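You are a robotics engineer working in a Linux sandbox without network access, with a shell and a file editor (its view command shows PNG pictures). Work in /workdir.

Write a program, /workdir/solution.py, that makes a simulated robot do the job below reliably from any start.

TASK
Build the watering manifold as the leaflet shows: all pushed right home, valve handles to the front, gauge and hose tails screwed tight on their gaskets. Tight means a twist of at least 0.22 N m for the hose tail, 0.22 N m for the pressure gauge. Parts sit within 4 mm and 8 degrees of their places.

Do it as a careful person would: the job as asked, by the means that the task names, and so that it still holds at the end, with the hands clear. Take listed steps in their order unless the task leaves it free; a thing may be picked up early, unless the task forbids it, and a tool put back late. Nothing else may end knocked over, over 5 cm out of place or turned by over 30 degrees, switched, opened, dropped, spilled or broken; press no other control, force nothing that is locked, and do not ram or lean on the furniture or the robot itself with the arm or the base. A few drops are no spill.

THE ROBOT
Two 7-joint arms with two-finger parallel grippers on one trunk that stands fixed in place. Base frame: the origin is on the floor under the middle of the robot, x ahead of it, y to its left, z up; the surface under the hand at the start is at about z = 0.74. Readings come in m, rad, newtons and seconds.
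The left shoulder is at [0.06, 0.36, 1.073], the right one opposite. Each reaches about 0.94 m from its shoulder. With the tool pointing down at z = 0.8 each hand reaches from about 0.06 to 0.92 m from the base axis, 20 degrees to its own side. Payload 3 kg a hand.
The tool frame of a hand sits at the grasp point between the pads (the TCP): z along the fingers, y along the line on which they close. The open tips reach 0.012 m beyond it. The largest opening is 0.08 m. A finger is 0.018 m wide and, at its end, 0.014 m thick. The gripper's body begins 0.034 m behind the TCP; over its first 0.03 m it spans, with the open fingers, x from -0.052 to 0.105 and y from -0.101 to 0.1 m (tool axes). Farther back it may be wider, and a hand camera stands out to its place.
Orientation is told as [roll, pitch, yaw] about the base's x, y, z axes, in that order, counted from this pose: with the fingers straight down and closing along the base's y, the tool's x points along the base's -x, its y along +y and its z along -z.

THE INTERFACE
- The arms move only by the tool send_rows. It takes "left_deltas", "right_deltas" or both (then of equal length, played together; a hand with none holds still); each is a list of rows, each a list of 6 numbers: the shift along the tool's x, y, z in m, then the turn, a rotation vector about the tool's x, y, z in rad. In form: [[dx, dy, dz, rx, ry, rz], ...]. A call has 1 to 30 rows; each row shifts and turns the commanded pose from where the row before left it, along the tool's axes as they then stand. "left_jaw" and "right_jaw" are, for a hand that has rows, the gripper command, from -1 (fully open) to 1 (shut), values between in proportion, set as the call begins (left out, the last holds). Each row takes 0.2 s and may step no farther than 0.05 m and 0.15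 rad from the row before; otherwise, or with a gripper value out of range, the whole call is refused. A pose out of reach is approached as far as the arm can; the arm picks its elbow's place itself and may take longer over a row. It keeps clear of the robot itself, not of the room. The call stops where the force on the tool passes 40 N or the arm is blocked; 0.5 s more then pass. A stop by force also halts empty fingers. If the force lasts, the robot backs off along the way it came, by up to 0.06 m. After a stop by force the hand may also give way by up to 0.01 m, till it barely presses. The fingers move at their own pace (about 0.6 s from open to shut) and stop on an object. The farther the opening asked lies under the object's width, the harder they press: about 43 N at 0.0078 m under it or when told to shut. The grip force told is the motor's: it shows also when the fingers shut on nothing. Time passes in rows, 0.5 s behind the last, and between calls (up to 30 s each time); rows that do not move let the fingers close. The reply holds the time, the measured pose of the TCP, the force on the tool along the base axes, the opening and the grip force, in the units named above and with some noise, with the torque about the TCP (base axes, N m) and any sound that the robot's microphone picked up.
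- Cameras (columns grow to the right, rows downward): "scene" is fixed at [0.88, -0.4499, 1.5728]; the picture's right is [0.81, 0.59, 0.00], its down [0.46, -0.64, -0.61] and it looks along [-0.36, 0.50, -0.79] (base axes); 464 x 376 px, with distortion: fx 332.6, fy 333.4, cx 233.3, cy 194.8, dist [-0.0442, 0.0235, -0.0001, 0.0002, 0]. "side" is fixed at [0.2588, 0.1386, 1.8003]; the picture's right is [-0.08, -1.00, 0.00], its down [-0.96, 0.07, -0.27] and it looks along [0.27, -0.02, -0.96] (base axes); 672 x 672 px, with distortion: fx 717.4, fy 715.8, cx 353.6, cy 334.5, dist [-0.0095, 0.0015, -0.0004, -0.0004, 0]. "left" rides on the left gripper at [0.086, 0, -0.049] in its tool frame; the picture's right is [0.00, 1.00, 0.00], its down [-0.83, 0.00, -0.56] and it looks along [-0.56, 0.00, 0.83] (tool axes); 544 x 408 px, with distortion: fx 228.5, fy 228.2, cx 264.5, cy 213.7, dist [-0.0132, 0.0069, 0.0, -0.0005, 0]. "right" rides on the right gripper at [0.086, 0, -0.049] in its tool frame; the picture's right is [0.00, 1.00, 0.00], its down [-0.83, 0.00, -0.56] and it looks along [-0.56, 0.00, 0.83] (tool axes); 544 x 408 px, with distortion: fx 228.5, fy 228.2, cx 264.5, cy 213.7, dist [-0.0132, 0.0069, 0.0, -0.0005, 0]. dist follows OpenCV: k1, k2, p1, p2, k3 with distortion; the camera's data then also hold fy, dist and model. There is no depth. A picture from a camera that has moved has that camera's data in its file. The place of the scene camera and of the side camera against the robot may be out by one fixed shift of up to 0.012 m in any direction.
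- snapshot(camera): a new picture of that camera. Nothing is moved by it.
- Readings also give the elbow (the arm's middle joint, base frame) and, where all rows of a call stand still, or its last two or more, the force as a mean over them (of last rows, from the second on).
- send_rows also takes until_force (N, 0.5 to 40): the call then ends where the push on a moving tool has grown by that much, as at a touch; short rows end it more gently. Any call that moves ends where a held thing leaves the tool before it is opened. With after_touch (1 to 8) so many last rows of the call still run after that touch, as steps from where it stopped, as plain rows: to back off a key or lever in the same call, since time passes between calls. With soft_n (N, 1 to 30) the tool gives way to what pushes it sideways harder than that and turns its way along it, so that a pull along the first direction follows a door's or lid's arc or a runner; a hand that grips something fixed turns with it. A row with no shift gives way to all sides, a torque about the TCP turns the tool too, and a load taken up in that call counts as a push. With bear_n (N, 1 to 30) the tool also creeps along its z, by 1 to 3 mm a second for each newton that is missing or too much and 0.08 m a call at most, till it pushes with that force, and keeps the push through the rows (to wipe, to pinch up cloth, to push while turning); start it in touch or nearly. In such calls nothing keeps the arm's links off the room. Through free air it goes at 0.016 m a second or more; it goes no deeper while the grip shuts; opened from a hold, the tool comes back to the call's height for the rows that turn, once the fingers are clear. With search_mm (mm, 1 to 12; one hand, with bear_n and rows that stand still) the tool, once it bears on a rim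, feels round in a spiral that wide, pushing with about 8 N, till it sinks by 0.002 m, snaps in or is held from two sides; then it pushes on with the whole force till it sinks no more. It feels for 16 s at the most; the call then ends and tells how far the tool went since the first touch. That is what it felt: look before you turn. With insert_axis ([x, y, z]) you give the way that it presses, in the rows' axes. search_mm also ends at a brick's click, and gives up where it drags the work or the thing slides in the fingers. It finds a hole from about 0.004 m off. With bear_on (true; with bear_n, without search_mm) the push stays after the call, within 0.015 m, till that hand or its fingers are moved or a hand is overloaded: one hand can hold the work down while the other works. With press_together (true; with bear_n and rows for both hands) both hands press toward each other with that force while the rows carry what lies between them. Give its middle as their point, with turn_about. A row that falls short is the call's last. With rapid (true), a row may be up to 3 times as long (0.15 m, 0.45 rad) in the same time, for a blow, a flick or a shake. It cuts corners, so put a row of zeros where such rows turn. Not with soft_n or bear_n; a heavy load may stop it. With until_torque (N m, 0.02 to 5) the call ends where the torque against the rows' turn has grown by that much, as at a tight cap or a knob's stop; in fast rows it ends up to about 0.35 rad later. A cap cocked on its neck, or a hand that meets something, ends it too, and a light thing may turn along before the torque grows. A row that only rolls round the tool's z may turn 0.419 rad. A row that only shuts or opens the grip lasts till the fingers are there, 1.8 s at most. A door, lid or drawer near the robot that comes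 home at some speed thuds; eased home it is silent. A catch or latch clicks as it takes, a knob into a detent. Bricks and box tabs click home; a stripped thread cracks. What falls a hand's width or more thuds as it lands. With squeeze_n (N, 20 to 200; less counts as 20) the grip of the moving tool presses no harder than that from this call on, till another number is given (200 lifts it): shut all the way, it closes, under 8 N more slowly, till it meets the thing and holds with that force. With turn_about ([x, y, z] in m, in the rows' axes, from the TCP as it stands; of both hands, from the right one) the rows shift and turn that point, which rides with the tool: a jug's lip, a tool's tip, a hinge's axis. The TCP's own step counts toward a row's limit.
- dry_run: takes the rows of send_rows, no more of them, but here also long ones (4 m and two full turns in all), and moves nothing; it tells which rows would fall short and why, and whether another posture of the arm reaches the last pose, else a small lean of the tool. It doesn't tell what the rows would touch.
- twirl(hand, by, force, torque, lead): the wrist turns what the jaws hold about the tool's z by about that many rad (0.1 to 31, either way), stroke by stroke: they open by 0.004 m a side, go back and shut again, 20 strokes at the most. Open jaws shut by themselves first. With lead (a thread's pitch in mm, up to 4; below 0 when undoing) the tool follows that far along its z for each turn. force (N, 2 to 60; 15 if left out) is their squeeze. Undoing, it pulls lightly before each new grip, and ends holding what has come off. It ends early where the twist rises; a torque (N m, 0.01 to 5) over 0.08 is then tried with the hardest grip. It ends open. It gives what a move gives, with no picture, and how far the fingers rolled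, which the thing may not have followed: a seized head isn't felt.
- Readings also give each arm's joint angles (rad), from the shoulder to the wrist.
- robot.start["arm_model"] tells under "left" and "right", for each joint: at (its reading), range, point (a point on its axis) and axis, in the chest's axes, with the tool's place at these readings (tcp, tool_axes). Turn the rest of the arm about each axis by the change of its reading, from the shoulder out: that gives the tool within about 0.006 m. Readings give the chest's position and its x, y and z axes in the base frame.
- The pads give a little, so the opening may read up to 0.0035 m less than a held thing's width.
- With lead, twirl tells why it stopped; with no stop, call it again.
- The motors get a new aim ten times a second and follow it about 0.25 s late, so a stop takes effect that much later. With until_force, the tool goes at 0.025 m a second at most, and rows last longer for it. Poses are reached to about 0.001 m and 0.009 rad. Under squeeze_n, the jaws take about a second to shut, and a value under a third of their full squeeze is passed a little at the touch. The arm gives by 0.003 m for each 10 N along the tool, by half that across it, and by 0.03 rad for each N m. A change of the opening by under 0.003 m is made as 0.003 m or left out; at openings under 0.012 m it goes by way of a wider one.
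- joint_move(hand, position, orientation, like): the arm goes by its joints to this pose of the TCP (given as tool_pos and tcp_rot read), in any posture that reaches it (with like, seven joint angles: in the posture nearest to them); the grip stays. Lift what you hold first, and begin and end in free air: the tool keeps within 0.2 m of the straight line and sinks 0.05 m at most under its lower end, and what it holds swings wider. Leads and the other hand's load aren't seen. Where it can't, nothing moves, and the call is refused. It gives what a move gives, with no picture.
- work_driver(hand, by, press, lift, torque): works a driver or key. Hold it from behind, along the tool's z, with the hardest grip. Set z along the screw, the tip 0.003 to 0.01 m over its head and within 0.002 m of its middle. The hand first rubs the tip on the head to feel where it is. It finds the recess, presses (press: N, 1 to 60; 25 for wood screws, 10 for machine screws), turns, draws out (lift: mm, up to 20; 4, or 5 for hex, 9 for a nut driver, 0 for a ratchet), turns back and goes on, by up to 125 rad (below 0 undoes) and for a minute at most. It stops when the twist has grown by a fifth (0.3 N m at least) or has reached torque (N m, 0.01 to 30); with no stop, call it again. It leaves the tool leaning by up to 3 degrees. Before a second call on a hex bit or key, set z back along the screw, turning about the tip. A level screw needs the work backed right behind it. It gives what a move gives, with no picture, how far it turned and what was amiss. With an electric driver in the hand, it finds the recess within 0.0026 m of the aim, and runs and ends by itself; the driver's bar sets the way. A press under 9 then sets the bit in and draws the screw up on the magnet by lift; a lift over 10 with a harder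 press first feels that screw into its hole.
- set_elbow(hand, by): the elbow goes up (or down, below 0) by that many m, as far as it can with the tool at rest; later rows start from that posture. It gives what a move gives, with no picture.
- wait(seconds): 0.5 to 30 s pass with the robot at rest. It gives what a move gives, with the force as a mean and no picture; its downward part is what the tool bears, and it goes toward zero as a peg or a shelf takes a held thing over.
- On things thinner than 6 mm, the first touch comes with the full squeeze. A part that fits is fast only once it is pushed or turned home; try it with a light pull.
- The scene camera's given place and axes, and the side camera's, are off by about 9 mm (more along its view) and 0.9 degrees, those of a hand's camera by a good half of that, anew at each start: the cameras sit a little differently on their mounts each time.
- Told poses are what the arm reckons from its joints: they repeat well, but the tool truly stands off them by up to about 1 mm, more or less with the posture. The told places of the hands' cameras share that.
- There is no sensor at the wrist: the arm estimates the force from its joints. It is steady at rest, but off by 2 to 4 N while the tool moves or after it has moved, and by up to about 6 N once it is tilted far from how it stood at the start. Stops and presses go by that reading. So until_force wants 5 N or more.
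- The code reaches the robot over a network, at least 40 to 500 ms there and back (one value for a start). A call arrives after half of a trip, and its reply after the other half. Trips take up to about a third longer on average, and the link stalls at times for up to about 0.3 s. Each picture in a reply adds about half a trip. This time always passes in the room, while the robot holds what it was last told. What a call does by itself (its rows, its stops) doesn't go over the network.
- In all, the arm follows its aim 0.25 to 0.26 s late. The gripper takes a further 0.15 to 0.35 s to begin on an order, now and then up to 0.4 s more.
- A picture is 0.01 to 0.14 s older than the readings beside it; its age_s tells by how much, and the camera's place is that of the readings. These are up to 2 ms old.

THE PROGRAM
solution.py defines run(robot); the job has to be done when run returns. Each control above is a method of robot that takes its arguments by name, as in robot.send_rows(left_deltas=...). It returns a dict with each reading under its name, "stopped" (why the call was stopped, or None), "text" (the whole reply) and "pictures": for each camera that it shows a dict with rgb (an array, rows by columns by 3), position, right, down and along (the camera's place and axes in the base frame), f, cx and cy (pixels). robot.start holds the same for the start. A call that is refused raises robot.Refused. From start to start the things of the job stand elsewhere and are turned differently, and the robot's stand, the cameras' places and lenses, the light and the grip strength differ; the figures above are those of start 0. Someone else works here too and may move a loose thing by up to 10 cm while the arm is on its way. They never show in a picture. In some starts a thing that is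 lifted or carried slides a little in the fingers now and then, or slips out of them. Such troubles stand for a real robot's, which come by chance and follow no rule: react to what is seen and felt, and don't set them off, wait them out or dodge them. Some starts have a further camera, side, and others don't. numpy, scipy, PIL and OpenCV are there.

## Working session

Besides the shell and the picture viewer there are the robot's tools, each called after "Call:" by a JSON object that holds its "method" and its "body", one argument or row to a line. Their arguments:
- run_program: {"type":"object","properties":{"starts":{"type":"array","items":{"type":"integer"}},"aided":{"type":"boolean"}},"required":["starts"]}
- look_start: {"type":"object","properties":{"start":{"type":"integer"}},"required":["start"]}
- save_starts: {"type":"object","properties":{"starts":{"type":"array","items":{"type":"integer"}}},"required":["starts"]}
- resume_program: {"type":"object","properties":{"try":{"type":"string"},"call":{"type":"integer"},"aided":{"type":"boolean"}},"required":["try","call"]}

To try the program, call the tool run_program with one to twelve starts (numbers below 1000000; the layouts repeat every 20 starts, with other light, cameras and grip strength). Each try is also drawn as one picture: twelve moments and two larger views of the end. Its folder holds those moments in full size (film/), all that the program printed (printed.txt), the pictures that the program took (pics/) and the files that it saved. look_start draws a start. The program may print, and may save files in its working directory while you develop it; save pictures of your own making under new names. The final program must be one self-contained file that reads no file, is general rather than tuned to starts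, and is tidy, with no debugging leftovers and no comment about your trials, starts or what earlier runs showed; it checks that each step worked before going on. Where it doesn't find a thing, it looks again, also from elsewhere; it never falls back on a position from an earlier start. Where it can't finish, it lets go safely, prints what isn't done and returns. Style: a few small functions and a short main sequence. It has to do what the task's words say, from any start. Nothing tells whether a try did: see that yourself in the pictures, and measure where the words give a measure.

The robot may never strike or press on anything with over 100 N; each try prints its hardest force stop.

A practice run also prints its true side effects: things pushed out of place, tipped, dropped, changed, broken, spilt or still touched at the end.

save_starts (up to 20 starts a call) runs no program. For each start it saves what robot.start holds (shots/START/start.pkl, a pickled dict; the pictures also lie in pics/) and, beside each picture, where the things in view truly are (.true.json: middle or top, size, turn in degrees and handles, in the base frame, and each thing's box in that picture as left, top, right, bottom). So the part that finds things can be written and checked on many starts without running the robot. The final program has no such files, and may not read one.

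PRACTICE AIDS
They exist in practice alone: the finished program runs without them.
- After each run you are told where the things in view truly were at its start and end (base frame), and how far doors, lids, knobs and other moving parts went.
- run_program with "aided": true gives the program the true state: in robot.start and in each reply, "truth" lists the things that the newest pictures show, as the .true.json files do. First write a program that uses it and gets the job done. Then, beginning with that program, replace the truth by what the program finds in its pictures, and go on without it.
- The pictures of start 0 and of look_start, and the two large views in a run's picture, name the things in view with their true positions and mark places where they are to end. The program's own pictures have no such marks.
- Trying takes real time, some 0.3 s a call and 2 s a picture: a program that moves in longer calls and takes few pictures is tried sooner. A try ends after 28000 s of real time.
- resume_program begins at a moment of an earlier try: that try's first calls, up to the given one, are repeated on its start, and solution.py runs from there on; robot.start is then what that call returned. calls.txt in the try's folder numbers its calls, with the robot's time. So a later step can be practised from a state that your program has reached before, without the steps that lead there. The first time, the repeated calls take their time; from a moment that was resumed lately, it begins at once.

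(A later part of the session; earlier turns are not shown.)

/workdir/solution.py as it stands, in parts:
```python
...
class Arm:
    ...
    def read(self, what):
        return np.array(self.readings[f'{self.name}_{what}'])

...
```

```bash
cd /workdir && cat dev/hook.py dev/drop.py dev/build.sh dev/resume.sh dev/ev.sh dev/cases.sh dev/t_case.py dev/lib.py /tmp/t3.py; cat /tmp/cfg.py
```

```text
import pickle,sys,time,traceback
np.set_printoptions(precision=1,suppress=True,linewidth=220)
LOG=[]; G={'truth':None,'bench':None,'verbose':True}
OUT=open('full.txt','w')
def print(*a,_p=print):
    _p(*a,file=OUT,flush=True); t=' '.join(map(str,a))
    if t.startswith(('not done','CRASH')) or 'END real' in t or 'GIVEUP' in t: _p(t[:200])
def P(*a): print('%4.0f'%(G['bench'].arms[0].readings['t'] if G['bench'] else 0),'#%d'%G.get('calls',0),*a)
def caller(n=2): return sys._getframe(n).f_code.co_name
def rv(r): return np.degrees(Rotation.from_matrix(r).as_rotvec())
TN={'riser':'white riser','red valve':'red outlet valve','blue valve':'blue outlet valve','yellow valve':'yellow outlet valve','adaptor':'threaded adaptor','stop end':'grey stop end','hose tail':'hose tail','gasket':'black gasket','gauge':'pressure gauge'}
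def true(name,near):
    T=[t for t in G['truth'] or [] if t['name']==TN.get(name)]
    if not T: return ''
    t=min(T,key=lambda t:np.linalg.norm(np.array(t['centre'])-near)); return 'true %s y%d t%d'%(t['centre'],t['yaw'],t['tilt'])
def short(t): return 'UNTIL' if 'changed by as much as was asked' in t else t.replace('; the commanded pose is now the measured one','')[:150]
class Spy:
    def __init__(s,r): s.r=r; s.start=r.start; s.Refused=r.Refused
    def __getattr__(s,n):
        def f(**k):
            r=getattr(s.r,n)(**k); G['calls']=G.get('calls',0)+1
            if n=='snapshot': G['truth']=r.get('truth')
            elif n not in ('dry_run','wait') and (r.get('stopped') or n!='send_rows' or 'search_mm' in k or r.get('sound') or 'microphone' in r['text'] or 'heard' in r['text']):
                h=k.get('hand') or ('left' if 'left_deltas' in k else 'right')
                P('   ',n,h,np.array(r[h+'_tool_pos'])*1000,'F',r[h+'_wrist_force'],'w',r[h+'_width'],short(r.get('stopped') or ''),{a:b for a,b in r.items() if not a.startswith(('left_','right_','chest','text','truth','pictures','stopped','stops so','left joints','right joints')) and a!='t'} or '')
            return r
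        return f
_look=Arm.look
def look(s):
    v=_look(s); ok,png=cv2.imencode('.png',v.picture['rgb'])
    v.index=len(LOG); LOG.append(dict(tag=caller(),cam=s.name,pic={k:x for k,x in v.picture.items() if k!='rgb'},png=png,pose=(v.tool.pos,v.tool.rot),opening=v.opening,mount=s.camera.mount,green=s.camera.green,truth=G['truth'],fits=[])); return v
Arm.look=look
_fol=Arm.follow
def follow(s,poses,opening=None,**o):
    a=s.aim; r=_fol(s,poses,opening,**o)
    if not r and not s.readings['stopped']: P('    SHORT',caller(),caller(3),caller(4),len(poses),'from',a.pos*1000,'to',poses[-1].pos*1000,'err',(s.pose.pos-poses[-1].pos)*1000,rv(s.pose.rot@poses[-1].rot.T),'F',s.read('wrist_force'),'w',s.read('width'),'q',s.read('joint angles'))
    return r
Arm.follow=follow
_fit=fit_edges
def fit_edges(*a,**k):
    r=_fit(*a,**k); G['met']=r[1]; G.setdefault('fits',[]).append(r); return r
_locate=locate
def locate(thing,view):
    p=thing.pose; who=caller()
    try: _locate(thing,view)
    finally:
        q=thing.pose; LOG[view.index]['fits'].append((thing.name,q.pos,q.rot))
        P('  v%d'%view.index,who,thing.name,'met %.2f'%G['met'],q.pos*1000,'d',(q.pos-p.pos)*1000,rv(q.rot@p.rot.T),true(thing.name,thing.middle))
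_mis=misplacement
def misplacement(stem,home,view):
    r=_mis(stem,home,view); P('  v%d'%view.index,'misplacement',stem.name,'met %.2f'%G['met'],r*1000,true(stem.name,stem.middle)); return r
_cg=check_grip
def check_grip(view,plan):
    g=plan.grip; G['fits']=[]; thing=plan.thing
    try: _cg(view,plan)
    finally:
        q=view.tool@plan.grip.inverse(); p=view.tool@g.inverse(); LOG[view.index]['fits'].append((thing.name,q.pos,q.rot))
        T=[t for t in G['truth'] or [] if t['name']==TN[thing.name]]; c=p@CENTRE[thing.name.split()[-1]]; e=''
        if T:
            t=min(T,key=lambda t:np.linalg.norm(np.array(t['centre'])-c)); e='true-nominal(tool) %s t%d'%((np.array(t['centre'])-c)@view.tool.rot*1000,t['tilt'])
        P('  v%d'%view.index,'held',thing.name,*['%s %.2f'%((v-plan.seeming)*[1000,1000,1000,57],m) for v,m in (G['fits'][0],max(G['fits'],key=lambda f:f[1]))],'USED' if plan.grip is not g else '',e,'F%.1f'%plan.arm.read('grip_force'))
CENTRE={'end':[0,0,0.0138],'riser':[0,0,0.035],'valve':[0.0105,0,0.038],'adaptor':[0,0,0.025],'gasket':[0,0,0],'tail':[0,0,0.0213],'gauge':[0,0,0.022]}
_si=sighting
def sighting(name,home,views):
    G['fits']=[]; r=_si(name,home,views); t=r or Thing(name,home); LOG[views[0].index]['fits'].append((name,t.pose.pos,t.pose.rot))
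    P('  v%d'%views[0].index,caller(),name,'SEEN' if r else 'NOT SEEN','met %.2f like %.2f'%(max(m for v,m in G['fits']),likeness(t,views)),'d',(t.pose.pos-home.pos)*1000,rv(t.pose.rot@home.rot.T),true(name,t.middle)); return r
_lg=let_go
def let_go(arm):
    if arm.load: P('    let go gap %.1f'%(arm.load.gap()*1000),caller())
    _lg(arm)
_take=take
def take(bench,plan):
    a=plan.thing.pose@plan.grip; b=plan.goal@plan.grip
    P(G.pop('who',None) or caller(),plan.thing.name,plan.arm.name,'ANYHOW'*(plan.opening==OPEN),'tilt %d>%d'%(np.degrees(plan.thing.pose.tilt),np.degrees(plan.goal.tilt)),'cost %.1f'%plan.cost,'tilts %d %d'%(180-np.degrees(a.tilt),180-np.degrees(b.tilt)),'yaws %d %d'%(np.degrees((a@DOWN).yaw),np.degrees((b@DOWN).yaw)),plan.thing.pose.pos*1000,'->',plan.goal.pos*1000)
    _take(bench,plan); P('    held w %.4f f %.1f'%(plan.arm.read('width'),plan.arm.read('grip_force')))
_gs=gasket_slide
def gasket_slide(view,plan):
    r=_gs(view,plan); P('  v%d'%view.index,'ring slide %.0f'%(r*1000),'w %.4f F %.1f'%(plan.arm.read('width'),G['sg'])); return r
_sg=steady_grip
def steady_grip(arm):
    G['sg']=_sg(arm)
    if not 0.5<G['sg']<1.7: P('      pinch w %.4f F %.1f'%(arm.read('width'),G['sg']))
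    return G['sg']
_cal=calibrate
def calibrate(arm,views,things):
    m=_cal(arm,views,things); P('cal',arm.name,len(views),'met %.2f'%m,arm.camera.mount*1000,things[0].pose.pos*1000); return m
_survey=survey
def survey(bench):
    G['bench']=bench; _survey(bench); P('survey',len(bench.parts),['%s %s t%d %s'%(p.name,p.middle*1000,np.degrees(p.pose.tilt),true(p.name,p.middle)) for p in bench.loose() if abs(np.degrees(p.pose.tilt)-112)>0.01 if p.pose.tilt>0.03 or abs(p.pose.pos[2]-(0.7607 if p.name=='gasket' else 0.74))>0.001],'v%d'%(len(LOG)-10))
_fit1=fit
def fit(bench,name,place):
    pickle.dump(state(bench),open('state%02d.pkl'%sum(p.fitted for p in bench.parts),'wb')); P('STEP',sum(p.fitted for p in bench.parts),name)
    _fit1(bench,name,place)
def state(b):
    return dict(calls=G['calls'],fix=[(t.name,t.pose.pos,t.pose.rot) for t in b.fixtures],parts=[(t.name,t.pose.pos,t.pose.rot,t.fitted) for t in b.parts],clutter=b.clutter,spots=b.spots,cams=[(a.camera.mount,a.camera.green) for a in b.arms],model=b.arms[0].readings['arm_model'])
def restore(robot,path):
    d=pickle.load(open(path,'rb')); robot.start.setdefault('arm_model',d['model']); b=Bench(robot); G['bench']=b; G['calls']=d['calls']
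    b.fixtures=[Thing(n,Pose(p,r)) for n,p,r in d['fix']]; b.parts=[Thing(n,Pose(p,r),f,f) for n,p,r,f in d['parts']]; b.clutter,b.spots=d['clutter'],d['spots']; b.surveys=1; b.calibrated=True
    for a,(m,g) in zip(b.arms,d['cams']): a.camera.mount,a.camera.green=m,g
    return b
main=run
def run(robot):
    t0=time.time()
    try: main(Spy(robot))
    except Exception as e: print('CRASH',repr(e)[:300],' < '.join('%s:%d'%(f.name,f.lineno) for f in traceback.extract_tb(e.__traceback__)[::-1]))
    finally: pickle.dump(LOG,open('log.pkl','wb')); P('END real %.0f'%(time.time()-t0))
DROP={'rng':None,'left':None,'done':set(),'n':0}
_follow=Arm.follow
def follow(s,poses,opening=None,**o):
    plan=s.load
    if plan and DROP['left'] is not None and DROP['plan'] is plan and not plan.thing.mounted:
        for k,p in enumerate(poses):
            prev=poses[k-1] if k else s.aim; phase=DROP['phase']; d=np.linalg.norm((p.pos-plan.seat().pos)[:2]); up=p.pos[2]-(plan.thing.pose@plan.grip).pos[2]
            hit=up>DROP['left'] if phase==0 else (up>0.05 and d<DROP['left']) if phase==1 else d<0.002 and up>0.03
            if hit:
                DROP['left']=None
                if k: _follow(s,poses[:k],opening,**o)
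                _follow(s,poses[k:k+3],min(float(s.read('width'))+0.012,0.08)); s.jaws(0); s.readings['stopped']='TEST DROP'; P('SAY DROP',plan.thing.name,'phase',phase,s.pose.pos*1000); return False
    return _follow(s,poses,opening,**o)
Arm.follow=follow
_take2=take
def take(bench,plan):
    if DROP['rng'] is None: DROP['rng']=np.random.default_rng(int(bench.fixtures[0].pose.pos[0]*1e6)%10000+SEED)
    step=sum(p.fitted for p in bench.parts); r=DROP['rng']; DROP['left']=None
    if caller()!='shift_aside' and step not in DROP['done']:
        DROP['done'].add(step)
        if r.random()<RATE(step):
            ph=r.choice(3,p=[0.45,0.35,0.2]); DROP.update(phase=ph,plan=plan,left=r.uniform(0.03,0.13) if ph==0 else r.uniform(0.1,0.9)*np.linalg.norm((plan.thing.pose.pos-plan.goal.pos)[:2]))
    G['who']=caller(); _take2(bench,plan)
_fit2=fit
def fit(bench,name,place):
    try: _fit2(bench,name,place)
    except Trouble as t:
        P('SAY GIVEUP',t); GAVE.append(place.pos[1])
        if name=='stop end':
            bench.parts=[p for p in bench.parts if p.name!=name]+[Thing(name,bench.fixtures[0].pose@place,True,True)]
GAVE=[]
def main(robot):
    bench=Bench(robot); G['bench']=bench; persist(bench,'finding the parts',lambda:survey(bench))
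    for name,place in LEAFLET[:LAST]:
        if place.pos[1] not in GAVE: fit(bench,name,place)
    for arm in bench.arms: park(bench,arm)
#!/bin/bash
# usage: build.sh [extra files]
cd /workdir; python - "$@" <<'P'
import glob,sys
open('solution.py','w').write('\n\n'.join(open(f).read() for f in sorted(glob.glob('src/*.py'))+sys.argv[1:]))
P
#!/bin/bash
# usage: resume.sh run_dir step [last]
cd /workdir; python - "$@" <<'P'
import sys,pickle
d,k=sys.argv[1],int(sys.argv[2]); last=int(sys.argv[3]) if len(sys.argv)>3 else 17
s=pickle.load(open(f'{d}/state{k:02d}.pkl','rb')); print('resume at call',s['calls'])
open('/tmp/res.py','w').write(f'''
def main(robot):
    bench=restore(robot,'/workdir/{d}/state{k:02d}.pkl')
    for name,place in LEAFLET[{k}:{last}]: fit(bench,name,place)
    pickle.dump(state(bench),open('state{last:02d}.pkl','wb'))
''')
P
dev/build.sh dev/hook.py /tmp/res.py
#!/bin/bash
# events of a run
grep -E "STEP|DROP|GIVEUP|^fitting|^finding|survey|shift_aside|40 N|USED|CRASH|NOT SEEN.*confirm|confirm.*NOT" /workdir/runs/$1/full.txt | awk '/STEP/{s=$0;next} {if(s){print s; s=""} print}' | sed -E 's/the (left|right) hand did not get there/\1/; s/; the commanded pose.*//; s/stopped in row [0-9]+ \((left|right) hand\): //; s/ +/ /g; s/yaws [-0-9]+ [-0-9]+//' | sed -E "s/(, )?'hose tail \[[^']*t11[12] [^']*'//g" | grep -v "TEST DROP" | cut -c1-${2:-210}
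#!/bin/bash
export OMP_NUM_THREADS=1 OPENBLAS_NUM_THREADS=1
for p in 0 1; do python /workdir/dev/t_case.py $p "$@" > /tmp/case$p.txt 2>&1 & done; wait; cat /tmp/case0.txt /tmp/case1.txt | sort
exec(open('/workdir/dev/lib.py').read())
import os
names=sorted(f[:-4] for f in os.listdir('/workdir/dev/cases')); part=int(sys.argv[1]); pick=sys.argv[2:]
if pick: names=[n for n in names if any(p in n for p in pick)]
for name in names[part::2]:
    b,V,T=loadcase(name); t0=time.time(); E=Evidence(V); b.find_fixtures(E,known=b.fixtures[:1]); refine(b.fixtures[1],V,FAR); b.find_parts(E,V); out=[]; left=b.loose(); left=[p for p in left if not p.mounted]
    for u in T:
        if u['centre'][2]<0.7: continue
        c=[p for p in left if p.name==u['name'] and np.linalg.norm(centre(p)-u['centre'])<0.016]
        if not c: out.append('MISS %s %s t%d'%(u['name'],u['centre'],u['tilt'])); continue
        p=c[0]; left.remove(p); e=np.linalg.norm(centre(p)-u['centre'])*1000; dt=np.degrees(p.pose.tilt)-u['tilt']
        if p.name in ('riser','gasket'): dt=min(abs(dt),abs(180-np.degrees(p.pose.tilt)-u['tilt']))
        if e>6 or abs(dt)>12: out.append('off %s %.0fmm t%d/%d'%(p.name,e,np.degrees(p.pose.tilt),u['tilt']))
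    out+=['FALSE %s %s t%d'%(p.name,np.round(centre(p),3).tolist(),np.degrees(p.pose.tilt)) for p in left if p.name!='gauge' or p.pose.tilt>0.1]
    if out: print(name[4:],'%.0fs'%(time.time()-t0),'; '.join(out),flush=True)
import glob,pickle,sys,time
sys.path.insert(0,'/workdir/dev')
from sheet import sheet
for f in sorted(glob.glob('/workdir/src/*.py')): exec(compile(open(f).read(),f,'exec'))
np.set_printoptions(precision=4,suppress=True,linewidth=220)
CAMT=Pose(np.array([0.086,0,-0.049]),np.array([[0,1,0],[-0.829,0,-0.559],[-0.559,0,0.829]]).T)
def mkview(l,cams,opening=0.08):
    v=View(l['pic'],cams[l['cam']],None,l.get('opening',l.get('read',{}).get(l['cam']+'_width',opening))); v.tool=v.told@CAMT.inverse(); v.tag=l['tag']; v.cam=l['cam']; return v
def overlay(v,items,k=4,half=70,centre=None):
    c=v.project(items[0][1]@items[0][0].inside.mean(0)) if centre is None else centre; c=np.round(c).astype(int); hx,hy=half if isinstance(half,tuple) else (half,half)
    M=np.array([[k,0,-(c[0]-hx)*k],[0,k,-(c[1]-hy)*k]],float); im=cv2.warpAffine(v.picture['rgb'],M,(2*hx*k,2*hy*k),flags=cv2.INTER_CUBIC)
    im=np.clip(im*(130/max(np.percentile(im,80),1)),0,255).astype(np.uint8)
    for sh,pose in items:
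        P,_=sh.contour(pose.inverse()@v.pose.pos); P=pose@P; P=P[v.shows(P)]
        for u in (v.project(P)-c+[hx,hy])*k: cv2.circle(im,(int(round(u[0])),int(round(u[1]))),1,(255,0,255),-1)
    return im
NAMES={'white riser':'riser','red outlet valve':'red valve','blue outlet valve':'blue valve','yellow outlet valve':'yellow valve','threaded adaptor':'adaptor','grey stop end':'stop end','hose tail':'hose tail','black gasket':'gasket','pressure gauge':'gauge'}
def load(k):
    d=pickle.load(open(glob.glob(f'/workdir/runs/02[34]_start{k}/log.pkl')[0],'rb')); cams={'left':Camera(),'right':Camera()}; V=[]
    for l in d['log']:
        v=View(l['pic'],cams[l['cam']],Pose(*l['pose']),l['opening']); v.tag=l['tag']; v.cam=l['cam']; V.append(v)
    return V,cams,d['truth']
def loadcal(k):
    V,cams,T=load(k); c=pickle.load(open(f'/workdir/dev/cal/{k}.pkl','rb'))
    for n in cams: cams[n].mount=c['mount'][n]; cams[n].green=c['green'][n]
    return V,cams,T,Thing('manifold',Pose(*c['M'])),Thing('peg strip',Pose(*c['S']))
def truth_things(T):
    out=[]
    for t in T:
        if t['name'] not in NAMES or 'gasket' in t['name'] or t['tilt']>20: continue
        n=NAMES[t['name']]; c=t['centre']; p=frame(c[0],c[1],TABLE,deg(t['yaw']-90))
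        if 'valve' in n: p=p.moved(-0.0105*p.rot[:,0])
        out.append(Thing(n,p))
    return out
def first_hit(shape,eye,pts):
    d=unit(pts-eye); r=np.linalg.norm(pts-eye,axis=1); s=np.arange(-0.07,0.002,0.001)
    P=pts[:,None]+d[:,None]*s[:,None]; D=np.array([p.distance(P) for p in shape.pieces]); hit=(D.min(0)<=0).argmax(1)
    return D[:,np.arange(len(pts)),hit].argmin(0)
def edge_stats(samples,reach=2.5):
    """samples: (view, shape, pose). Prints for each circle/side of the model how far the picture's edge lies off, in mm."""
    from collections import defaultdict
    D=defaultdict(list)
    for v,sh,pose in samples:
        P,Dr=sh.contour(pose.inverse()@v.pose.pos); ok=v.shows(pose@P); P,Dr=P[ok],Dr[ok]
        if len(P)<5: continue
        f,n,w=v.edges_near(pose@P,Dr@pose.rot.T,reach); u=v.project(pose@P); miss=((f-u)*n).sum(1)
        pc=np.argmin([np.abs(p.distance(P))+1*(np.min(np.linalg.norm(p.edges()[None,:,:3]-P[:,None],axis=-1),1)>1e-6) for p in sh.pieces],0)
        for j in set(pc):
            m=pc==j; p=sh.pieces[j]
            if isinstance(p,Slab):
                er=np.where(np.abs(Dr[m][:,:1])>0.5,np.sign(P[m][:,1:2])*Y,np.sign(P[m][:,:1])*X); ez=np.tile(UP,(m.sum(),1)); keys=[('slab','end' if abs(d[0])>0.5 else 'side%+d'%np.sign(q[0])) for d,q in zip(Dr[m],P[m])]
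            else:
                L=p.place.inverse()@P[m]; er=unit(L*[1,1,0])@p.place.rot.T; ez=np.tile(p.place.axis,(m.sum(),1)); side=np.abs(Dr[m]@p.place.axis)>0.1
                keys=[(p.colour,'side' if s else 'ring',round(np.hypot(*l[:2])*1000,1 if not s else 0),round(l[2]*1000,1) if not s else round(l[2]*1000/(6 if sh is not SHAPES['manifold'] else 40))*(6 if sh is not SHAPES['manifold'] else 40)) for l,s in zip(L,side)]
            J=[((v.project(pose@(P[m]+e*0.001))-u[m])*n[m]).sum(1) for e in(er,ez)]
            for k,a,b,c,d in zip(keys,J[0],J[1],miss[m],w[m]): D[k].append((a,b,c,d))
    for k in sorted(D,key=lambda k:(k[0],k[-1],k[1])):
        a=np.array(D[k]); w=a[:,3].copy(); x=np.zeros(2); A=a[:,:2] if k[1] == 'ring' or k[0]=='slab' else a[:,:2]*[1,0]
        for _ in range(6):
            ww=w/(1+((A@x-a[:,2])/0.7)**2); x=np.linalg.solve(A.T@(A*ww[:,None])+0.5*np.eye(2),A.T@(ww*a[:,2]))
        print('  %-40s n %5d strength %.2f hit %.2f  dr %+.2f dz %+.2f'%(' '.join(map(str,k)),len(a),w.mean(),np.mean(w*(np.abs(A@x-a[:,2])<0.8)),*x))
def loaddet(k): return [Thing(n,Pose(p,r)) for n,p,r in pickle.load(open(f'/workdir/dev/cal/det{k}.pkl','rb'))]
def loadlog(d):
    L=pickle.load(open(f'/workdir/runs/{d}/log.pkl','rb')); V=[]
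    for l in L:
        c=Camera(); c.mount,c.green=l['mount'],l['green']
        if c.green is None: c.green=[m['green'] for m in L if m['cam']==l['cam'] and m['green'] is not None][0]
        v=View(dict(l['pic'],rgb=cv2.imdecode(l['png'],1)),c,Pose(*l['pose']),l['opening']); v.tag,v.cam,v.truth,v.fits=l['tag'],l['cam'],l['truth'],[Thing(n,Pose(p,r)) for n,p,r in l['fits']]; V.append(v)
    return V
class FakeRobot:
    Refused=Exception
    def __init__(s,k): s.start=pickle.load(open(f'/workdir/shots/{k}/start.pkl','rb'))
def loadstate(d,step):
    k=int(d.split('start')[1])%20; s=pickle.load(open(f'/workdir/runs/{d}/state{step:02d}.pkl','rb')); r=FakeRobot(k); r.start['arm_model']=s['model']; b=Bench(r)
    b.fixtures=[Thing(n,Pose(p,q)) for n,p,q in s['fix']]; b.parts=[Thing(n,Pose(p,q),f,f) for n,p,q,f in s['parts']]; b.clutter,b.spots=s['clutter'],s['spots']
    for a,(m,g) in zip(b.arms,s['cams']): a.camera.mount,a.camera.green=m,g
    return b
CENTRE={'end':[0,0,0.0138],'riser':[0,0,0.035],'valve':[0.0105,0,0.038],'adaptor':[0,0,0.025],'gasket':[0,0,0],'tail':[0,0,0.0213],'gauge':[0,0,0.022]}
def centre(t): return t.pose@np.array(CENTRE[t.name.split()[-1]])
def loadcase(name):
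    c=pickle.load(open(f'/workdir/dev/cases/{name}.pkl','rb')); b=loadstate(c['run'],c['step']); V=[]
    for l in c['logs']:
        cam=Camera(); cam.mount,cam.green=l['mount'],l['green']; v=View(dict(l['pic'],rgb=cv2.imdecode(l['png'],1)),cam,Pose(*l['pose']),l['opening']); v.cam=l['cam']; V.append(v)
    for cam in ('left','right'):
        own=[v for v in V if v.cam==cam]; own[0].camera.learn_green(own)
        for v in own: v.camera=own[0].camera
    T=[dict(t,name=NAMES[t['name']]) for t in c['truth']]
    for n,place in LEAFLET:
        t=Thing(n,b.fixtures[0].pose@place,True)
        if not any(p.fitted and p.name==n and np.linalg.norm(p.pose.pos-t.pose.pos)<0.01 for p in b.parts) and any(u['name']==n and np.linalg.norm((centre(t)-u['centre'])*[1,1,0.4])<0.012 for u in T): b.parts.append(t)
    T=[u for u in T if not any(p.mounted and p.name==u['name'] and np.linalg.norm((centre(p)-u['centre'])*[1,1,0.4])<0.02 for p in b.parts)]
    return b,V,T
exec(open('/workdir/dev/lib.py').read())
_s=search; _r=refine; M={}
def refine(t,*a,**k):
    m=_r(t,*a,**k); M[id(t)]=m; return m
def search(name,count,E,views,others,level):
    for r,t in _s(name,count,E,views,others,level):
        ok=any(u['name']==name and np.linalg.norm(centre(t)-u['centre'])<0.012 for u in T)
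        if name in WANT and (ok or r>0.8): OUT.append('%s%s L%d %s t%d s%.2f m%.2f l%.2f'%('*' if ok else '',name,level*100,np.round(centre(t)*1000).astype(int),np.degrees(t.pose.tilt),r-M[id(t)],M[id(t)],likeness(t,views)))
        yield r,t
for name,WANT in [a.split(':') for a in sys.argv[1:]]:
    OUT=[]; b,V,T=loadcase('043_'+name); E=Evidence(V); b.find_fixtures(E,known=b.fixtures[:1]); refine(b.fixtures[1],V,FAR); b.find_parts(E,V); print(name,' | '.join(OUT).replace('  ',' '))
SEED=0; LAST=17; RATE=lambda step:0.45
```

```bash
cd /workdir && dev/build.sh dev/hook.py && python -c "import ast;ast.parse(open('solution.py').read())"
```

```text
(no output)
```

Call:
{"method": "run_program", "body": {
  "starts": [21,22,24,26],
  "aided": true
}}

```text
start 21: the program ran to its end; ended at 1609 s after 625 calls; force stops 0; side effects: none; picture: runs/047_start21/film.png
truly, at the start (base frame, m): white riser middle [0.579, 0.435, 0.775], turned 105.0 degrees; red outlet valve middle [0.803, 0.438, 0.778], turned -119.0 degrees; black gasket middle [0.554, 0.276, 0.761], turned -90.0 degrees; white riser middle [0.756, 0.289, 0.775], turned -179.0 degrees; blue outlet valve middle [0.592, 0.489, 0.778], turned 92.0 degrees; black gasket middle [0.554, 0.211, 0.761], turned -90.0 degrees; white riser middle [0.412, 0.27, 0.775], turned -59.0 degrees; yellow outlet valve middle [0.458, 0.36, 0.778], turned 144.0 degrees; black gasket middle [0.554, 0.146, 0.761], turned -90.0 degrees; white riser middle [0.539, 0.358, 0.775], turned -54.0 degrees; threaded adaptor middle [0.569, -0.051, 0.765], turned -144.0 degrees; black gasket middle [0.555, 0.081, 0.761], turned -90.0 degrees; grey stop end middle [0.458, -0.097, 0.754], turned 175.0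 degrees; hose tail middle [0.464, 0.116, 0.761], turned -121.0 degrees; hose tail middle [0.467, 0.042, 0.754], turned -85.0 degrees; hose tail middle [0.563, -0.121, 0.754], turned 31.0 degrees
truly, at the end (base frame, m): white riser middle [0.668, 0.007, 0.83], turned 29.0 degrees; red outlet valve middle [0.658, 0.292, 0.879], turned -91.0 degrees; black gasket middle [0.669, 0.292, 0.905], turned -77.0 degrees; white riser middle [0.668, 0.197, 0.83], turned -165.0 degrees; blue outlet valve middle [0.657, 0.198, 0.879], turned -90.0 degrees; black gasket middle [0.668, 0.007, 0.879], turned -98.0 degrees; white riser middle [0.668, 0.102, 0.83], turned -90.0 degrees; yellow outlet valve middle [0.658, 0.102, 0.879], turned -90.0 degrees; black gasket middle [0.668, 0.102, 0.905], turned -110.0 degrees; white riser middle [0.668, 0.292, 0.83], turned -76.0 degrees; threaded adaptor middle [0.668, 0.007, 0.866], turned -135.0 degrees; black gasket middle [0.668, 0.197, 0.905], turned -69.0 degrees; grey stop end middle [0.668, -0.059, 0.776], turned 0.0 degrees; hose tail middle [0.668, 0.292, 0.928], turned -34.0 degrees; hose tail middle [0.668, 0.198, 0.928], turned 127.0 degrees; hose tail middle [0.668, 0.102, 0.928], turned -87.0 degrees
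1609 #625 END real 2024

start 22: the program ran to its end; ended at 2248 s after 1034 calls; force stops 0; side effects: none; picture: runs/047_start22/film.png
truly, at the start (base frame, m): white riser middle [0.315, 0.234, 0.775], turned -1.0 degrees; red outlet valve middle [0.638, 0.215, 0.778], turned 47.0 degrees; black gasket middle [0.469, 0.053, 0.761], turned -95.0 degrees; white riser middle [0.651, 0.013, 0.775], turned 44.0 degrees; blue outlet valve middle [0.515, 0.313, 0.778], turned 24.0 degrees; black gasket middle [0.464, -0.012, 0.761], turned -95.0 degrees; white riser middle [0.513, 0.153, 0.775], turned -164.0 degrees; yellow outlet valve middle [0.439, 0.224, 0.778], turned -56.0 degrees; black gasket middle [0.458, -0.077, 0.761], turned -95.0 degrees; white riser middle [0.309, -0.173, 0.775], turned 89.0 degrees; threaded adaptor middle [0.648, -0.229, 0.765], turned -136.0 degrees; black gasket middle [0.452, -0.141, 0.761], turned -95.0 degrees; grey stop end middle [0.649, -0.091, 0.754], turned 7.0 degrees; hose tail middle [0.35, -0.08, 0.761], turned -102.0 degrees; hose tail middle [0.422, -0.265, 0.754], turned -174.0 degrees; hose tail middle [0.341, -0.257, 0.761], turned -64.0 degrees
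truly, at the end (base frame, m): white riser middle [0.568, -0.097, 0.83], turned -30.0 degrees; red outlet valve middle [0.557, 0.093, 0.879], turned -91.0 degrees; black gasket middle [0.567, -0.097, 0.905], turned -131.0 degrees; white riser middle [0.568, -0.192, 0.83], turned 45.0 degrees; blue outlet valve middle [0.557, -0.002, 0.879], turned -90.0 degrees; black gasket middle [0.568, -0.193, 0.879], turned -135.0 degrees; white riser middle [0.568, 0.093, 0.83], turned -165.0 degrees; yellow outlet valve middle [0.557, -0.097, 0.879], turned -90.0 degrees; black gasket middle [0.568, -0.002, 0.905], turned -98.0 degrees; white riser middle [0.568, -0.002, 0.83], turned 120.0 degrees; threaded adaptor middle [0.568, -0.193, 0.866], turned -105.0 degrees; black gasket middle [0.568, 0.093, 0.905], turned -82.0 degrees; grey stop end middle [0.568, -0.258, 0.776], turned -180.0 degrees; hose tail middle [0.568, 0.093, 0.928], turned -104.0 degrees; hose tail middle [0.568, -0.097, 0.928], turned 153.0 degrees; hose tail middle [0.568, -0.002, 0.928], turned -61.0 degrees
2248 #1032 END real 2502

start 24: the program ran to its end; ended at 1468 s after 649 calls; force stops 0; side effects: mf ring on the floor; picture: runs/047_start24/film.png
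truly, at the start (base frame, m): white riser middle [0.624, 0.365, 0.775], turned 35.0 degrees; red outlet valve middle [0.714, 0.268, 0.778], turned 163.0 degrees; black gasket middle [0.52, 0.236, 0.761], turned -88.0 degrees; white riser middle [0.755, 0.092, 0.775], turned -179.0 degrees; blue outlet valve middle [0.692, 0.377, 0.778], turned 166.0 degrees; black gasket middle [0.523, 0.171, 0.761], turned -88.0 degrees; white riser middle [0.393, 0.142, 0.775], turned -83.0 degrees; yellow outlet valve middle [0.417, 0.23, 0.778], turned -86.0 degrees; black gasket middle [0.525, 0.106, 0.761], turned -88.0 degrees; white riser middle [0.46, 0.317, 0.775], turned 35.0 degrees; threaded adaptor middle [0.356, 0.065, 0.765], turned -55.0 degrees; black gasket middle [0.528, 0.041, 0.761], turned -88.0 degrees; grey stop end middle [0.729, 0.031, 0.754], turned 69.0 degrees; hose tail middle [0.449, 0.064, 0.761], turned -100.0 degrees; hose tail middle [0.517, -0.079, 0.754], turned 7.0 degrees; hose tail middle [0.365, -0.111, 0.754], turned -162.0 degrees
truly, at the end (base frame, m): white riser middle [0.618, 0.243, 0.83], turned 0.0 degrees; red outlet valve middle [0.608, 0.243, 0.879], turned -90.0 degrees; black gasket middle [-0.195, 0.731, 0.002], turned -78.0 degrees; white riser middle [0.618, -0.043, 0.83], turned 169.0 degrees; blue outlet valve middle [0.607, 0.148, 0.879], turned -91.0 degrees; black gasket middle [0.618, 0.053, 0.905], turned -137.0 degrees; white riser middle [0.618, 0.053, 0.83], turned -112.0 degrees; yellow outlet valve middle [0.607, 0.053, 0.879], turned -91.0 degrees; black gasket middle [0.618, 0.242, 0.905], turned -79.0 degrees; white riser middle [0.618, 0.148, 0.83], turned 30.0 degrees; threaded adaptor middle [0.618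, -0.043, 0.866], turned -45.0 degrees; black gasket middle [0.618, -0.042, 0.879], turned -97.0 degrees; grey stop end middle [0.618, -0.109, 0.776], turned 180.0 degrees; hose tail middle [0.618, 0.243, 0.928], turned -97.0 degrees; hose tail middle [0.618, 0.148, 0.928], turned -177.0 degrees; hose tail middle [0.618, 0.053, 0.928], turned 43.0 degrees
1468 #649 END real 1847

start 26: the program ran to its end; ended at 1184 s after 731 calls; force stops 0; side effects: none; picture: runs/047_start26/film.png
truly, at the start (base frame, m): white riser middle [0.393, 0.191, 0.775], turned -115.0 degrees; red outlet valve middle [0.727, 0.195, 0.778], turned -70.0 degrees; black gasket middle [0.501, 0.041, 0.761], turned -84.0 degrees; white riser middle [0.642, 0.251, 0.775], turned 84.0 degrees; blue outlet valve middle [0.477, 0.322, 0.778], turned -113.0 degrees; black gasket middle [0.508, -0.024, 0.761], turned -84.0 degrees; white riser middle [0.464, 0.249, 0.775], turned -106.0 degrees; yellow outlet valve middle [0.569, 0.246, 0.778], turned -94.0 degrees; black gasket middle [0.515, -0.088, 0.761], turned -84.0 degrees; white riser middle [0.705, -0.016, 0.775], turned -32.0 degrees; threaded adaptor middle [0.667, -0.275, 0.765], turned -155.0 degrees; black gasket middle [0.522, -0.153, 0.761], turned -84.0 degrees; grey stop end middle [0.765, -0.209, 0.754], turned -76.0 degrees; hose tail middle [0.372, -0.01, 0.761], turned -110.0 degrees; hose tail middle [0.387, -0.127, 0.754], turned -117.0 degrees; hose tail middle [0.453, -0.262, 0.761], turned -64.0 degrees
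truly, at the end (base frame, m): white riser middle [0.618, 0.047, 0.83], turned -148.0 degrees; red outlet valve middle [0.607, 0.142, 0.879], turned -90.0 degrees; black gasket middle [0.617, 0.142, 0.905], turned -90.0 degrees; white riser middle [0.618, -0.143, 0.83], turned 10.0 degrees; blue outlet valve middle [0.607, 0.047, 0.879], turned -90.0 degrees; black gasket middle [0.618, -0.047, 0.905], turned -121.0 degrees; white riser middle [0.618, -0.048, 0.83], turned -135.0 degrees; yellow outlet valve middle [0.607, -0.048, 0.879], turned -90.0 degrees; black gasket middle [0.512, -0.096, 0.759], turned -81.0 degrees; white riser middle [0.618, 0.142, 0.83], turned -16.0 degrees; threaded adaptor middle [0.618, -0.143, 0.866], turned -126.0 degrees; black gasket middle [0.618, 0.048, 0.905], turned -89.0 degrees; grey stop end middle [0.618, -0.208, 0.776], turned 180.0 degrees; hose tail middle [0.372, -0.01, 0.761], turned -110.0 degrees; hose tail middle [0.387, -0.127, 0.754], turned -117.0 degrees; hose tail middle [0.453, -0.262, 0.761], turned -64.0 degrees
not done: fitting the gasket, and what comes after it
1184 #731 END real 994
```

```bash
cd /workdir; for s in 21 22 24 26; do echo "== $s"; dev/ev.sh 047_start$s 260 | grep -v "^.*STEP" ; grep -c SHORT runs/047_start$s/full.txt; done
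```

```text
== 21
 83 #41 survey 17 [] v9
 83 #41 shift_aside gauge left tilt 0>0 cost 0.3 tilts 0 0  [ 666.9 -131.8 740. ] -> [455.9 204. 741. ]
 918 #442 shift_aside hose tail left tilt 112>25 cost 1.9 tilts 54 31  [465.4 62.1 762.5] -> [ 417.6 -141.5 748.1]
1145 #503 shift_aside hose tail right tilt 112>112 cost 0.3 tilts 0 0  [ 546.6 -131.8 762.5] -> [ 438.7 -190.2 763.5]
1174 #517 shift_aside hose tail right tilt 112>25 cost 1.9 tilts 54 31  [ 438.7 -190.2 763.5] -> [443.7 -37.9 748.1]
0
== 22
 79 #43 survey 17 [] v10
 79 #43 shift_aside gauge right tilt 0>0 cost 0.3 tilts 0 0  [ 576.9 -329.9 740. ] -> [331.9 44. 741. ]
fitting the riser: right: the held thing left the tool
 229 #118 survey 17 ['riser [634.9 78. 752. ] t89 true [0.634, 0.074, 0.753] y16 t90'] v30
 292 #150 v46 held riser [ 0.1 0.1 -0. -0.1] 0.39 [0.2 0.1 7. 0.4] 0.74 USED true-nominal(tool) [-0.2 0.6 6.9] t0 F32.2
 360 #183 shift_aside riser left ANYHOW tilt 89>89 cost 2.7 tilts 27 27  [625.4 109. 753. ] -> [338.5 183. 754. ]
 429 #220 survey 17 ['riser [346.8 154.9 752. ] t89 true [0.346, 0.152, 0.753] y15 t90'] v54
 429 #220 shift_aside riser right tilt 89>0 cost 2.4 tilts 0 89  [338. 186.1 753. ] -> [355.5 314.9 741. ]
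fitting the riser: the riser is not seen where it should be
 528 #270 survey 17 [] v69
 708 #370 v98 confirm adaptor NOT SEEN met 0.63 like 0.27 d [0. 0. 0.] [0. 0. 0.] true [0.568, -0.192, 0.866] y-105 t0
fitting the adaptor: the adaptor is not seen in its place
 762 #403 survey 17 ['adaptor [ 568.4 -192. 865. ] t0 true [0.568, -0.192, 0.866] y-105 t0'] v101
1436 #715 shift_aside hose tail left tilt 112>25 cost 2.0 tilts 55 31  [ 442.7 -263.4 762.5] -> [384.3 169.4 748.1]
fitting the hose tail: joint_move was refused: it found no way there; nothing moved
1542 #769 survey 17 [] v138
1554 #774 shift_aside hose tail left tilt 112>25 cost 2.0 tilts 54 31  [ 442. -263.1 762.5] -> [326.7 -89.6 748.1]
fitting the hose tail: joint_move was refused: it found no way there; nothing moved
1656 #825 survey 17 [] v152
1667 #830 shift_aside hose tail left tilt 112>25 cost 2.0 tilts 54 31  [ 440.3 -260.4 762.5] -> [326.3 -97.5 748.1]
fitting the hose tail: the hose tail is not seen where it should be
1770 #886 survey 17 [] v167
fitting the hose tail: the right hand was stopped on its way: the held thing left the tool
1849 #934 survey 17 [] v181
1860 #939 shift_aside hose tail right tilt 112>25 cost 1.9 tilts 55 31  [ 327.3 -385. 762.5] -> [ 417.2 -284.5 748.1]
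0
== 24
 73 #43 survey 17 [] v10
 73 #43 shift_aside stop end left tilt 0>0 cost 0.5 tilts 0 0  [729.5 32.3 740. ] -> [ 419. -283.7 741. ]
 830 #471 shift_aside hose tail right tilt 112>112 cost 0.3 tilts 0 0  [497.2 -81. 763.1] -> [386.9 -2.1 763.6]
 854 #485 shift_aside hose tail left tilt 112>25 cost 2.0 tilts 27 59  [386.9 -2.1 763.6] -> [ 413.2 -284.8 748.1]
1064 #550 shift_aside hose tail left tilt 112>25 cost 2.0 tilts 55 31  [ 383.4 -106.7 762.5] -> [373.6 18.7 748.1]
0
== 26
 74 #43 survey 17 [] v10
 74 #43 shift_aside gauge right tilt 0>0 cost 0.3 tilts 0 0  [ 589.5 -307.8 740. ] -> [387.9 88. 741. ]
 115 #57 shift_aside adaptor right tilt 0>0 cost 0.5 tilts 0 0  [ 667.9 -275.3 740. ] -> [495.9 156. 741. ]
fitting the gasket: the gasket could not be held lightly
 551 #353 survey 17 ['gasket [926.4 435.5 754.4] t59 true [0.617, 0.142, 0.905] y-90 t0'] v66
fitting the gasket: the gasket cannot be shifted
 750 #486 survey 17 ['gasket [359.1 701.4 766.5] t89 true [0.617, 0.142, 0.905] y-90 t0'] v83
fitting the gasket: the gasket cannot be shifted
 817 #525 survey 17 ['gasket [915.2 437.1 754.4] t59 true [0.617, 0.142, 0.905] y-90 t0'] v94
 817 #525 shift_aside gasket left tilt 59>59 cost 1.9 tilts 42 42  [915.9 434.7 755.2] -> [488. 233.6 756.2]
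fitting the gasket: the gasket is not seen where it should be
 899 #568 survey 16 [] v106
fitting the gasket: no gasket is in sight
 971 #612 survey 17 ['gasket [359.2 700.2 766.5] t89 true [0.617, 0.142, 0.905] y-90 t0'] v117
fitting the gasket: the gasket cannot be shifted
1035 #648 survey 17 ['gasket [924.9 423.7 754.4] t59 true [0.617, 0.142, 0.905] y-90 t0'] v128
fitting the gasket: the gasket cannot be shifted
1098 #686 survey 17 ['gasket [921.4 429.1 757.1] t73 true [0.617, 0.142, 0.905] y-90 t0'] v139
fitting the gasket: the gasket cannot be shifted
1162 #723 survey 17 ['gasket [359.3 701.4 766.5] t89 true [0.617, 0.142, 0.905] y-90 t0'] v150
fitting the gasket: the gasket cannot be shifted
2
```

```bash
cd /workdir && awk '/STEP 9 /,/STEP 13 /' runs/047_start24/full.txt | cut -c1-250
```

```text
 442 #268 STEP 9 gasket
 442 #268 lay_gasket gasket left  tilt 0>0 cost 1.7 tilts 0 0 yaws 2 15 [525.5 106.5 760.7] -> [617.6 243.  905. ]
 450 #272   v58 take gasket met 1.00 [526.  106.4 760.7] d [ 0.5 -0.1  0. ] [0. 0. 0.] true [0.525, 0.106, 0.761] y-88 t0
 464 #284   v59 ring slide -1 w 0.0337 F 0.9
 466 #285     held w 0.0337 f 1.3
 470 #289   v60 misplacement red valve met 0.60 [ 1.  -0.2  0. ] true [0.607, 0.243, 0.879] y-92 t0
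 475 #292     let go gap 6.1 lay_gasket
 480 #297     send_rows left [618.5 242.7 919.1] F [-0.3, -1.1, 2.2] w 0.0288 UNTIL 
 487 #299 STEP 10 gasket
 487 #299 lay_gasket gasket left  tilt 0>0 cost 1.8 tilts 0 0 yaws 2 -14 [519.7 236.4 760.7] -> [618.1 148.  905. ]
 493 #302   v61 take gasket met 0.89 [520.8 236.4 760.7] d [ 1.1 -0.   0. ] [0. 0. 0.] true [0.52, 0.236, 0.761] y-88 t0
 507 #314   v62 ring slide -1 w 0.0337 F 1.0
 509 #315     held w 0.0337 f 0.6
 513 #319   v63 misplacement blue valve met 0.68 [-0.5 -0.6  0. ] true [0.607, 0.148, 0.879] y-92 t0
 518 #323     let go gap 7.0 lay_gasket
 526 #330     send_rows left [617.9 146.7 930.7] F [1.1, -0.1, 2.4] w 0.0288 UNTIL 
 536 #336     send_rows left [618.2 146.9 918.8] F [-0.1, -1.1, 1.9] w 0.0288 UNTIL 
 542 #338 STEP 11 gasket
 542 #338 lay_gasket gasket left  tilt 0>0 cost 1.9 tilts 0 0 yaws 2 -44 [522.6 171.5 760.7] -> [618.5  53.  905. ]
 548 #341   v64 take gasket met 0.95 [523.5 171.5 760.7] d [0.9 0.  0. ] [0. 0. 0.] true [0.523, 0.171, 0.761] y-88 t0
 564 #354   v65 ring slide -2 w 0.0337 F 1.2
 566 #355     held w 0.0337 f 1.2
 571 #359   v66 misplacement yellow valve met 0.60 [-0.5 -0.   0. ] true [0.607, 0.052, 0.879] y-89 t0
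 576 #362     let go gap 5.5 lay_gasket
 584 #370     send_rows left [618.3  53.2 919. ] F [0.2, -1.5, 1.0] w 0.0288 UNTIL 
 590 #372 STEP 12 gasket
 590 #372 lay_gasket gasket left  tilt 0>0 cost 1.9 tilts 9 9 yaws -27 -44 [528.4  41.6 760.7] -> [618.9 -42.  879. ]
 594 #375   v67 take gasket met 0.95 [528.1  41.3 760.7] d [-0.4 -0.3  0. ] [0. 0. 0.] true [0.528, 0.041, 0.761] y-88 t0
 612 #392       pinch w 0.0337 F 0.4
 626 #401   v68 ring slide -2 w 0.0337 F 0.9
 628 #402     held w 0.0337 f 0.6
 632 #406   v69 misplacement adaptor met 0.65 [-0.7 -0.8  0. ] true [0.618, -0.043, 0.866] y-54 t0
 636 #408     let go gap 6.6 lay_gasket
 646 #417     send_rows left [618.5 -42.5 892.8] F [0.7, -1.4, 1.9] w 0.0288 UNTIL 
 652 #419 STEP 13 hose tail
```

```bash
cd /workdir && awk '/STEP 9 /,/survey/' runs/047_start26/full.txt | cut -c1-330; grep SHORT runs/047_start26/full.txt | cut -c1-330
```

```text
 417 #262 STEP 9 gasket
 417 #262 lay_gasket gasket left  tilt 0>0 cost 1.6 tilts 0 0 yaws -23 -29 [501.5  40.8 760.7] -> [618.3 142.4 905. ]
 431 #266   v60 take gasket met 0.88 [502.4  40.4 760.7] d [ 0.8 -0.4  0. ] [0. 0. 0.] true [0.501, 0.041, 0.761] y-84 t0
 445 #278   v61 ring slide -1 w 0.0337 F 1.0
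 447 #279     held w 0.0337 f 0.8
 451 #283   v62 misplacement red valve met 0.57 [-0.2 -0.7  0. ] true [0.607, 0.142, 0.879] y-90 t0
 458 #288     let go gap 6.1 lay_gasket
 464 #293     send_rows left [618.4 141.6 918.9] F [-1.4, 0.6, 2.0] w 0.0289 UNTIL 
 470 #295 STEP 10 gasket
 470 #295 lay_gasket gasket left  tilt 0>0 cost 1.7 tilts 0 0 yaws -23 -29 [515.9 -88.4 760.7] -> [618.5  47.4 905. ]
 476 #298   v63 take gasket met 1.00 [516.5 -88.5 760.7] d [ 0.6 -0.2  0. ] [0. 0. 0.] true [0.515, -0.088, 0.761] y-84 t0
 493 #313   v64 ring slide 13 w 0.0333 F 1.4
 495 #314     SHORT try_move pinch take 8 from [516.3 -88.5 779.8] to [516.5 -88.5 765.7] err [-0.5 -0.2  5.5] [ 0.3 -0.4  0.3] F [-5.   4.  15.5] w 0.0337 q [ 0.4  0.8  0.4  1.8 -0.5  0.6  0.7]
fitting the gasket: the gasket could not be held lightly
 498 #316     SHORT try_move move let_go 6 from [516.  -88.5 771.1] to [516.  -88.5 821.2] err [-0.4  0.5 -6. ] [-0.4  0.2 -0.5] F [1.  1.2 0.2] w 0.0493 q [ 0.3  0.7  0.5  1.8 -0.5  0.7  0.7]
 507 #323   v65 misplacement blue valve met 0.65 [-1.1  0.5  0. ] true [0.607, 0.047, 0.879] y-90 t0
 513 #330     send_rows left [617.6  47.6 915.4] F [-0.5, 1.0, 1.5] w 0.0292 UNTIL 
 551 #353 survey 17 ['gasket [926.4 435.5 754.4] t59 true [0.617, 0.142, 0.905] y-90 t0'] v66
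 495 #314     SHORT try_move pinch take 8 from [516.3 -88.5 779.8] to [516.5 -88.5 765.7] err [-0.5 -0.2  5.5] [ 0.3 -0.4  0.3] F [-5.   4.  15.5] w 0.0337 q [ 0.4  0.8  0.4  1.8 -0.5  0.6  0.7]
 498 #316     SHORT try_move move let_go 6 from [516.  -88.5 771.1] to [516.  -88.5 821.2] err [-0.4  0.5 -6. ] [-0.4  0.2 -0.5] F [1.  1.2 0.2] w 0.0493 q [ 0.3  0.7  0.5  1.8 -0.5  0.7  0.7]
```

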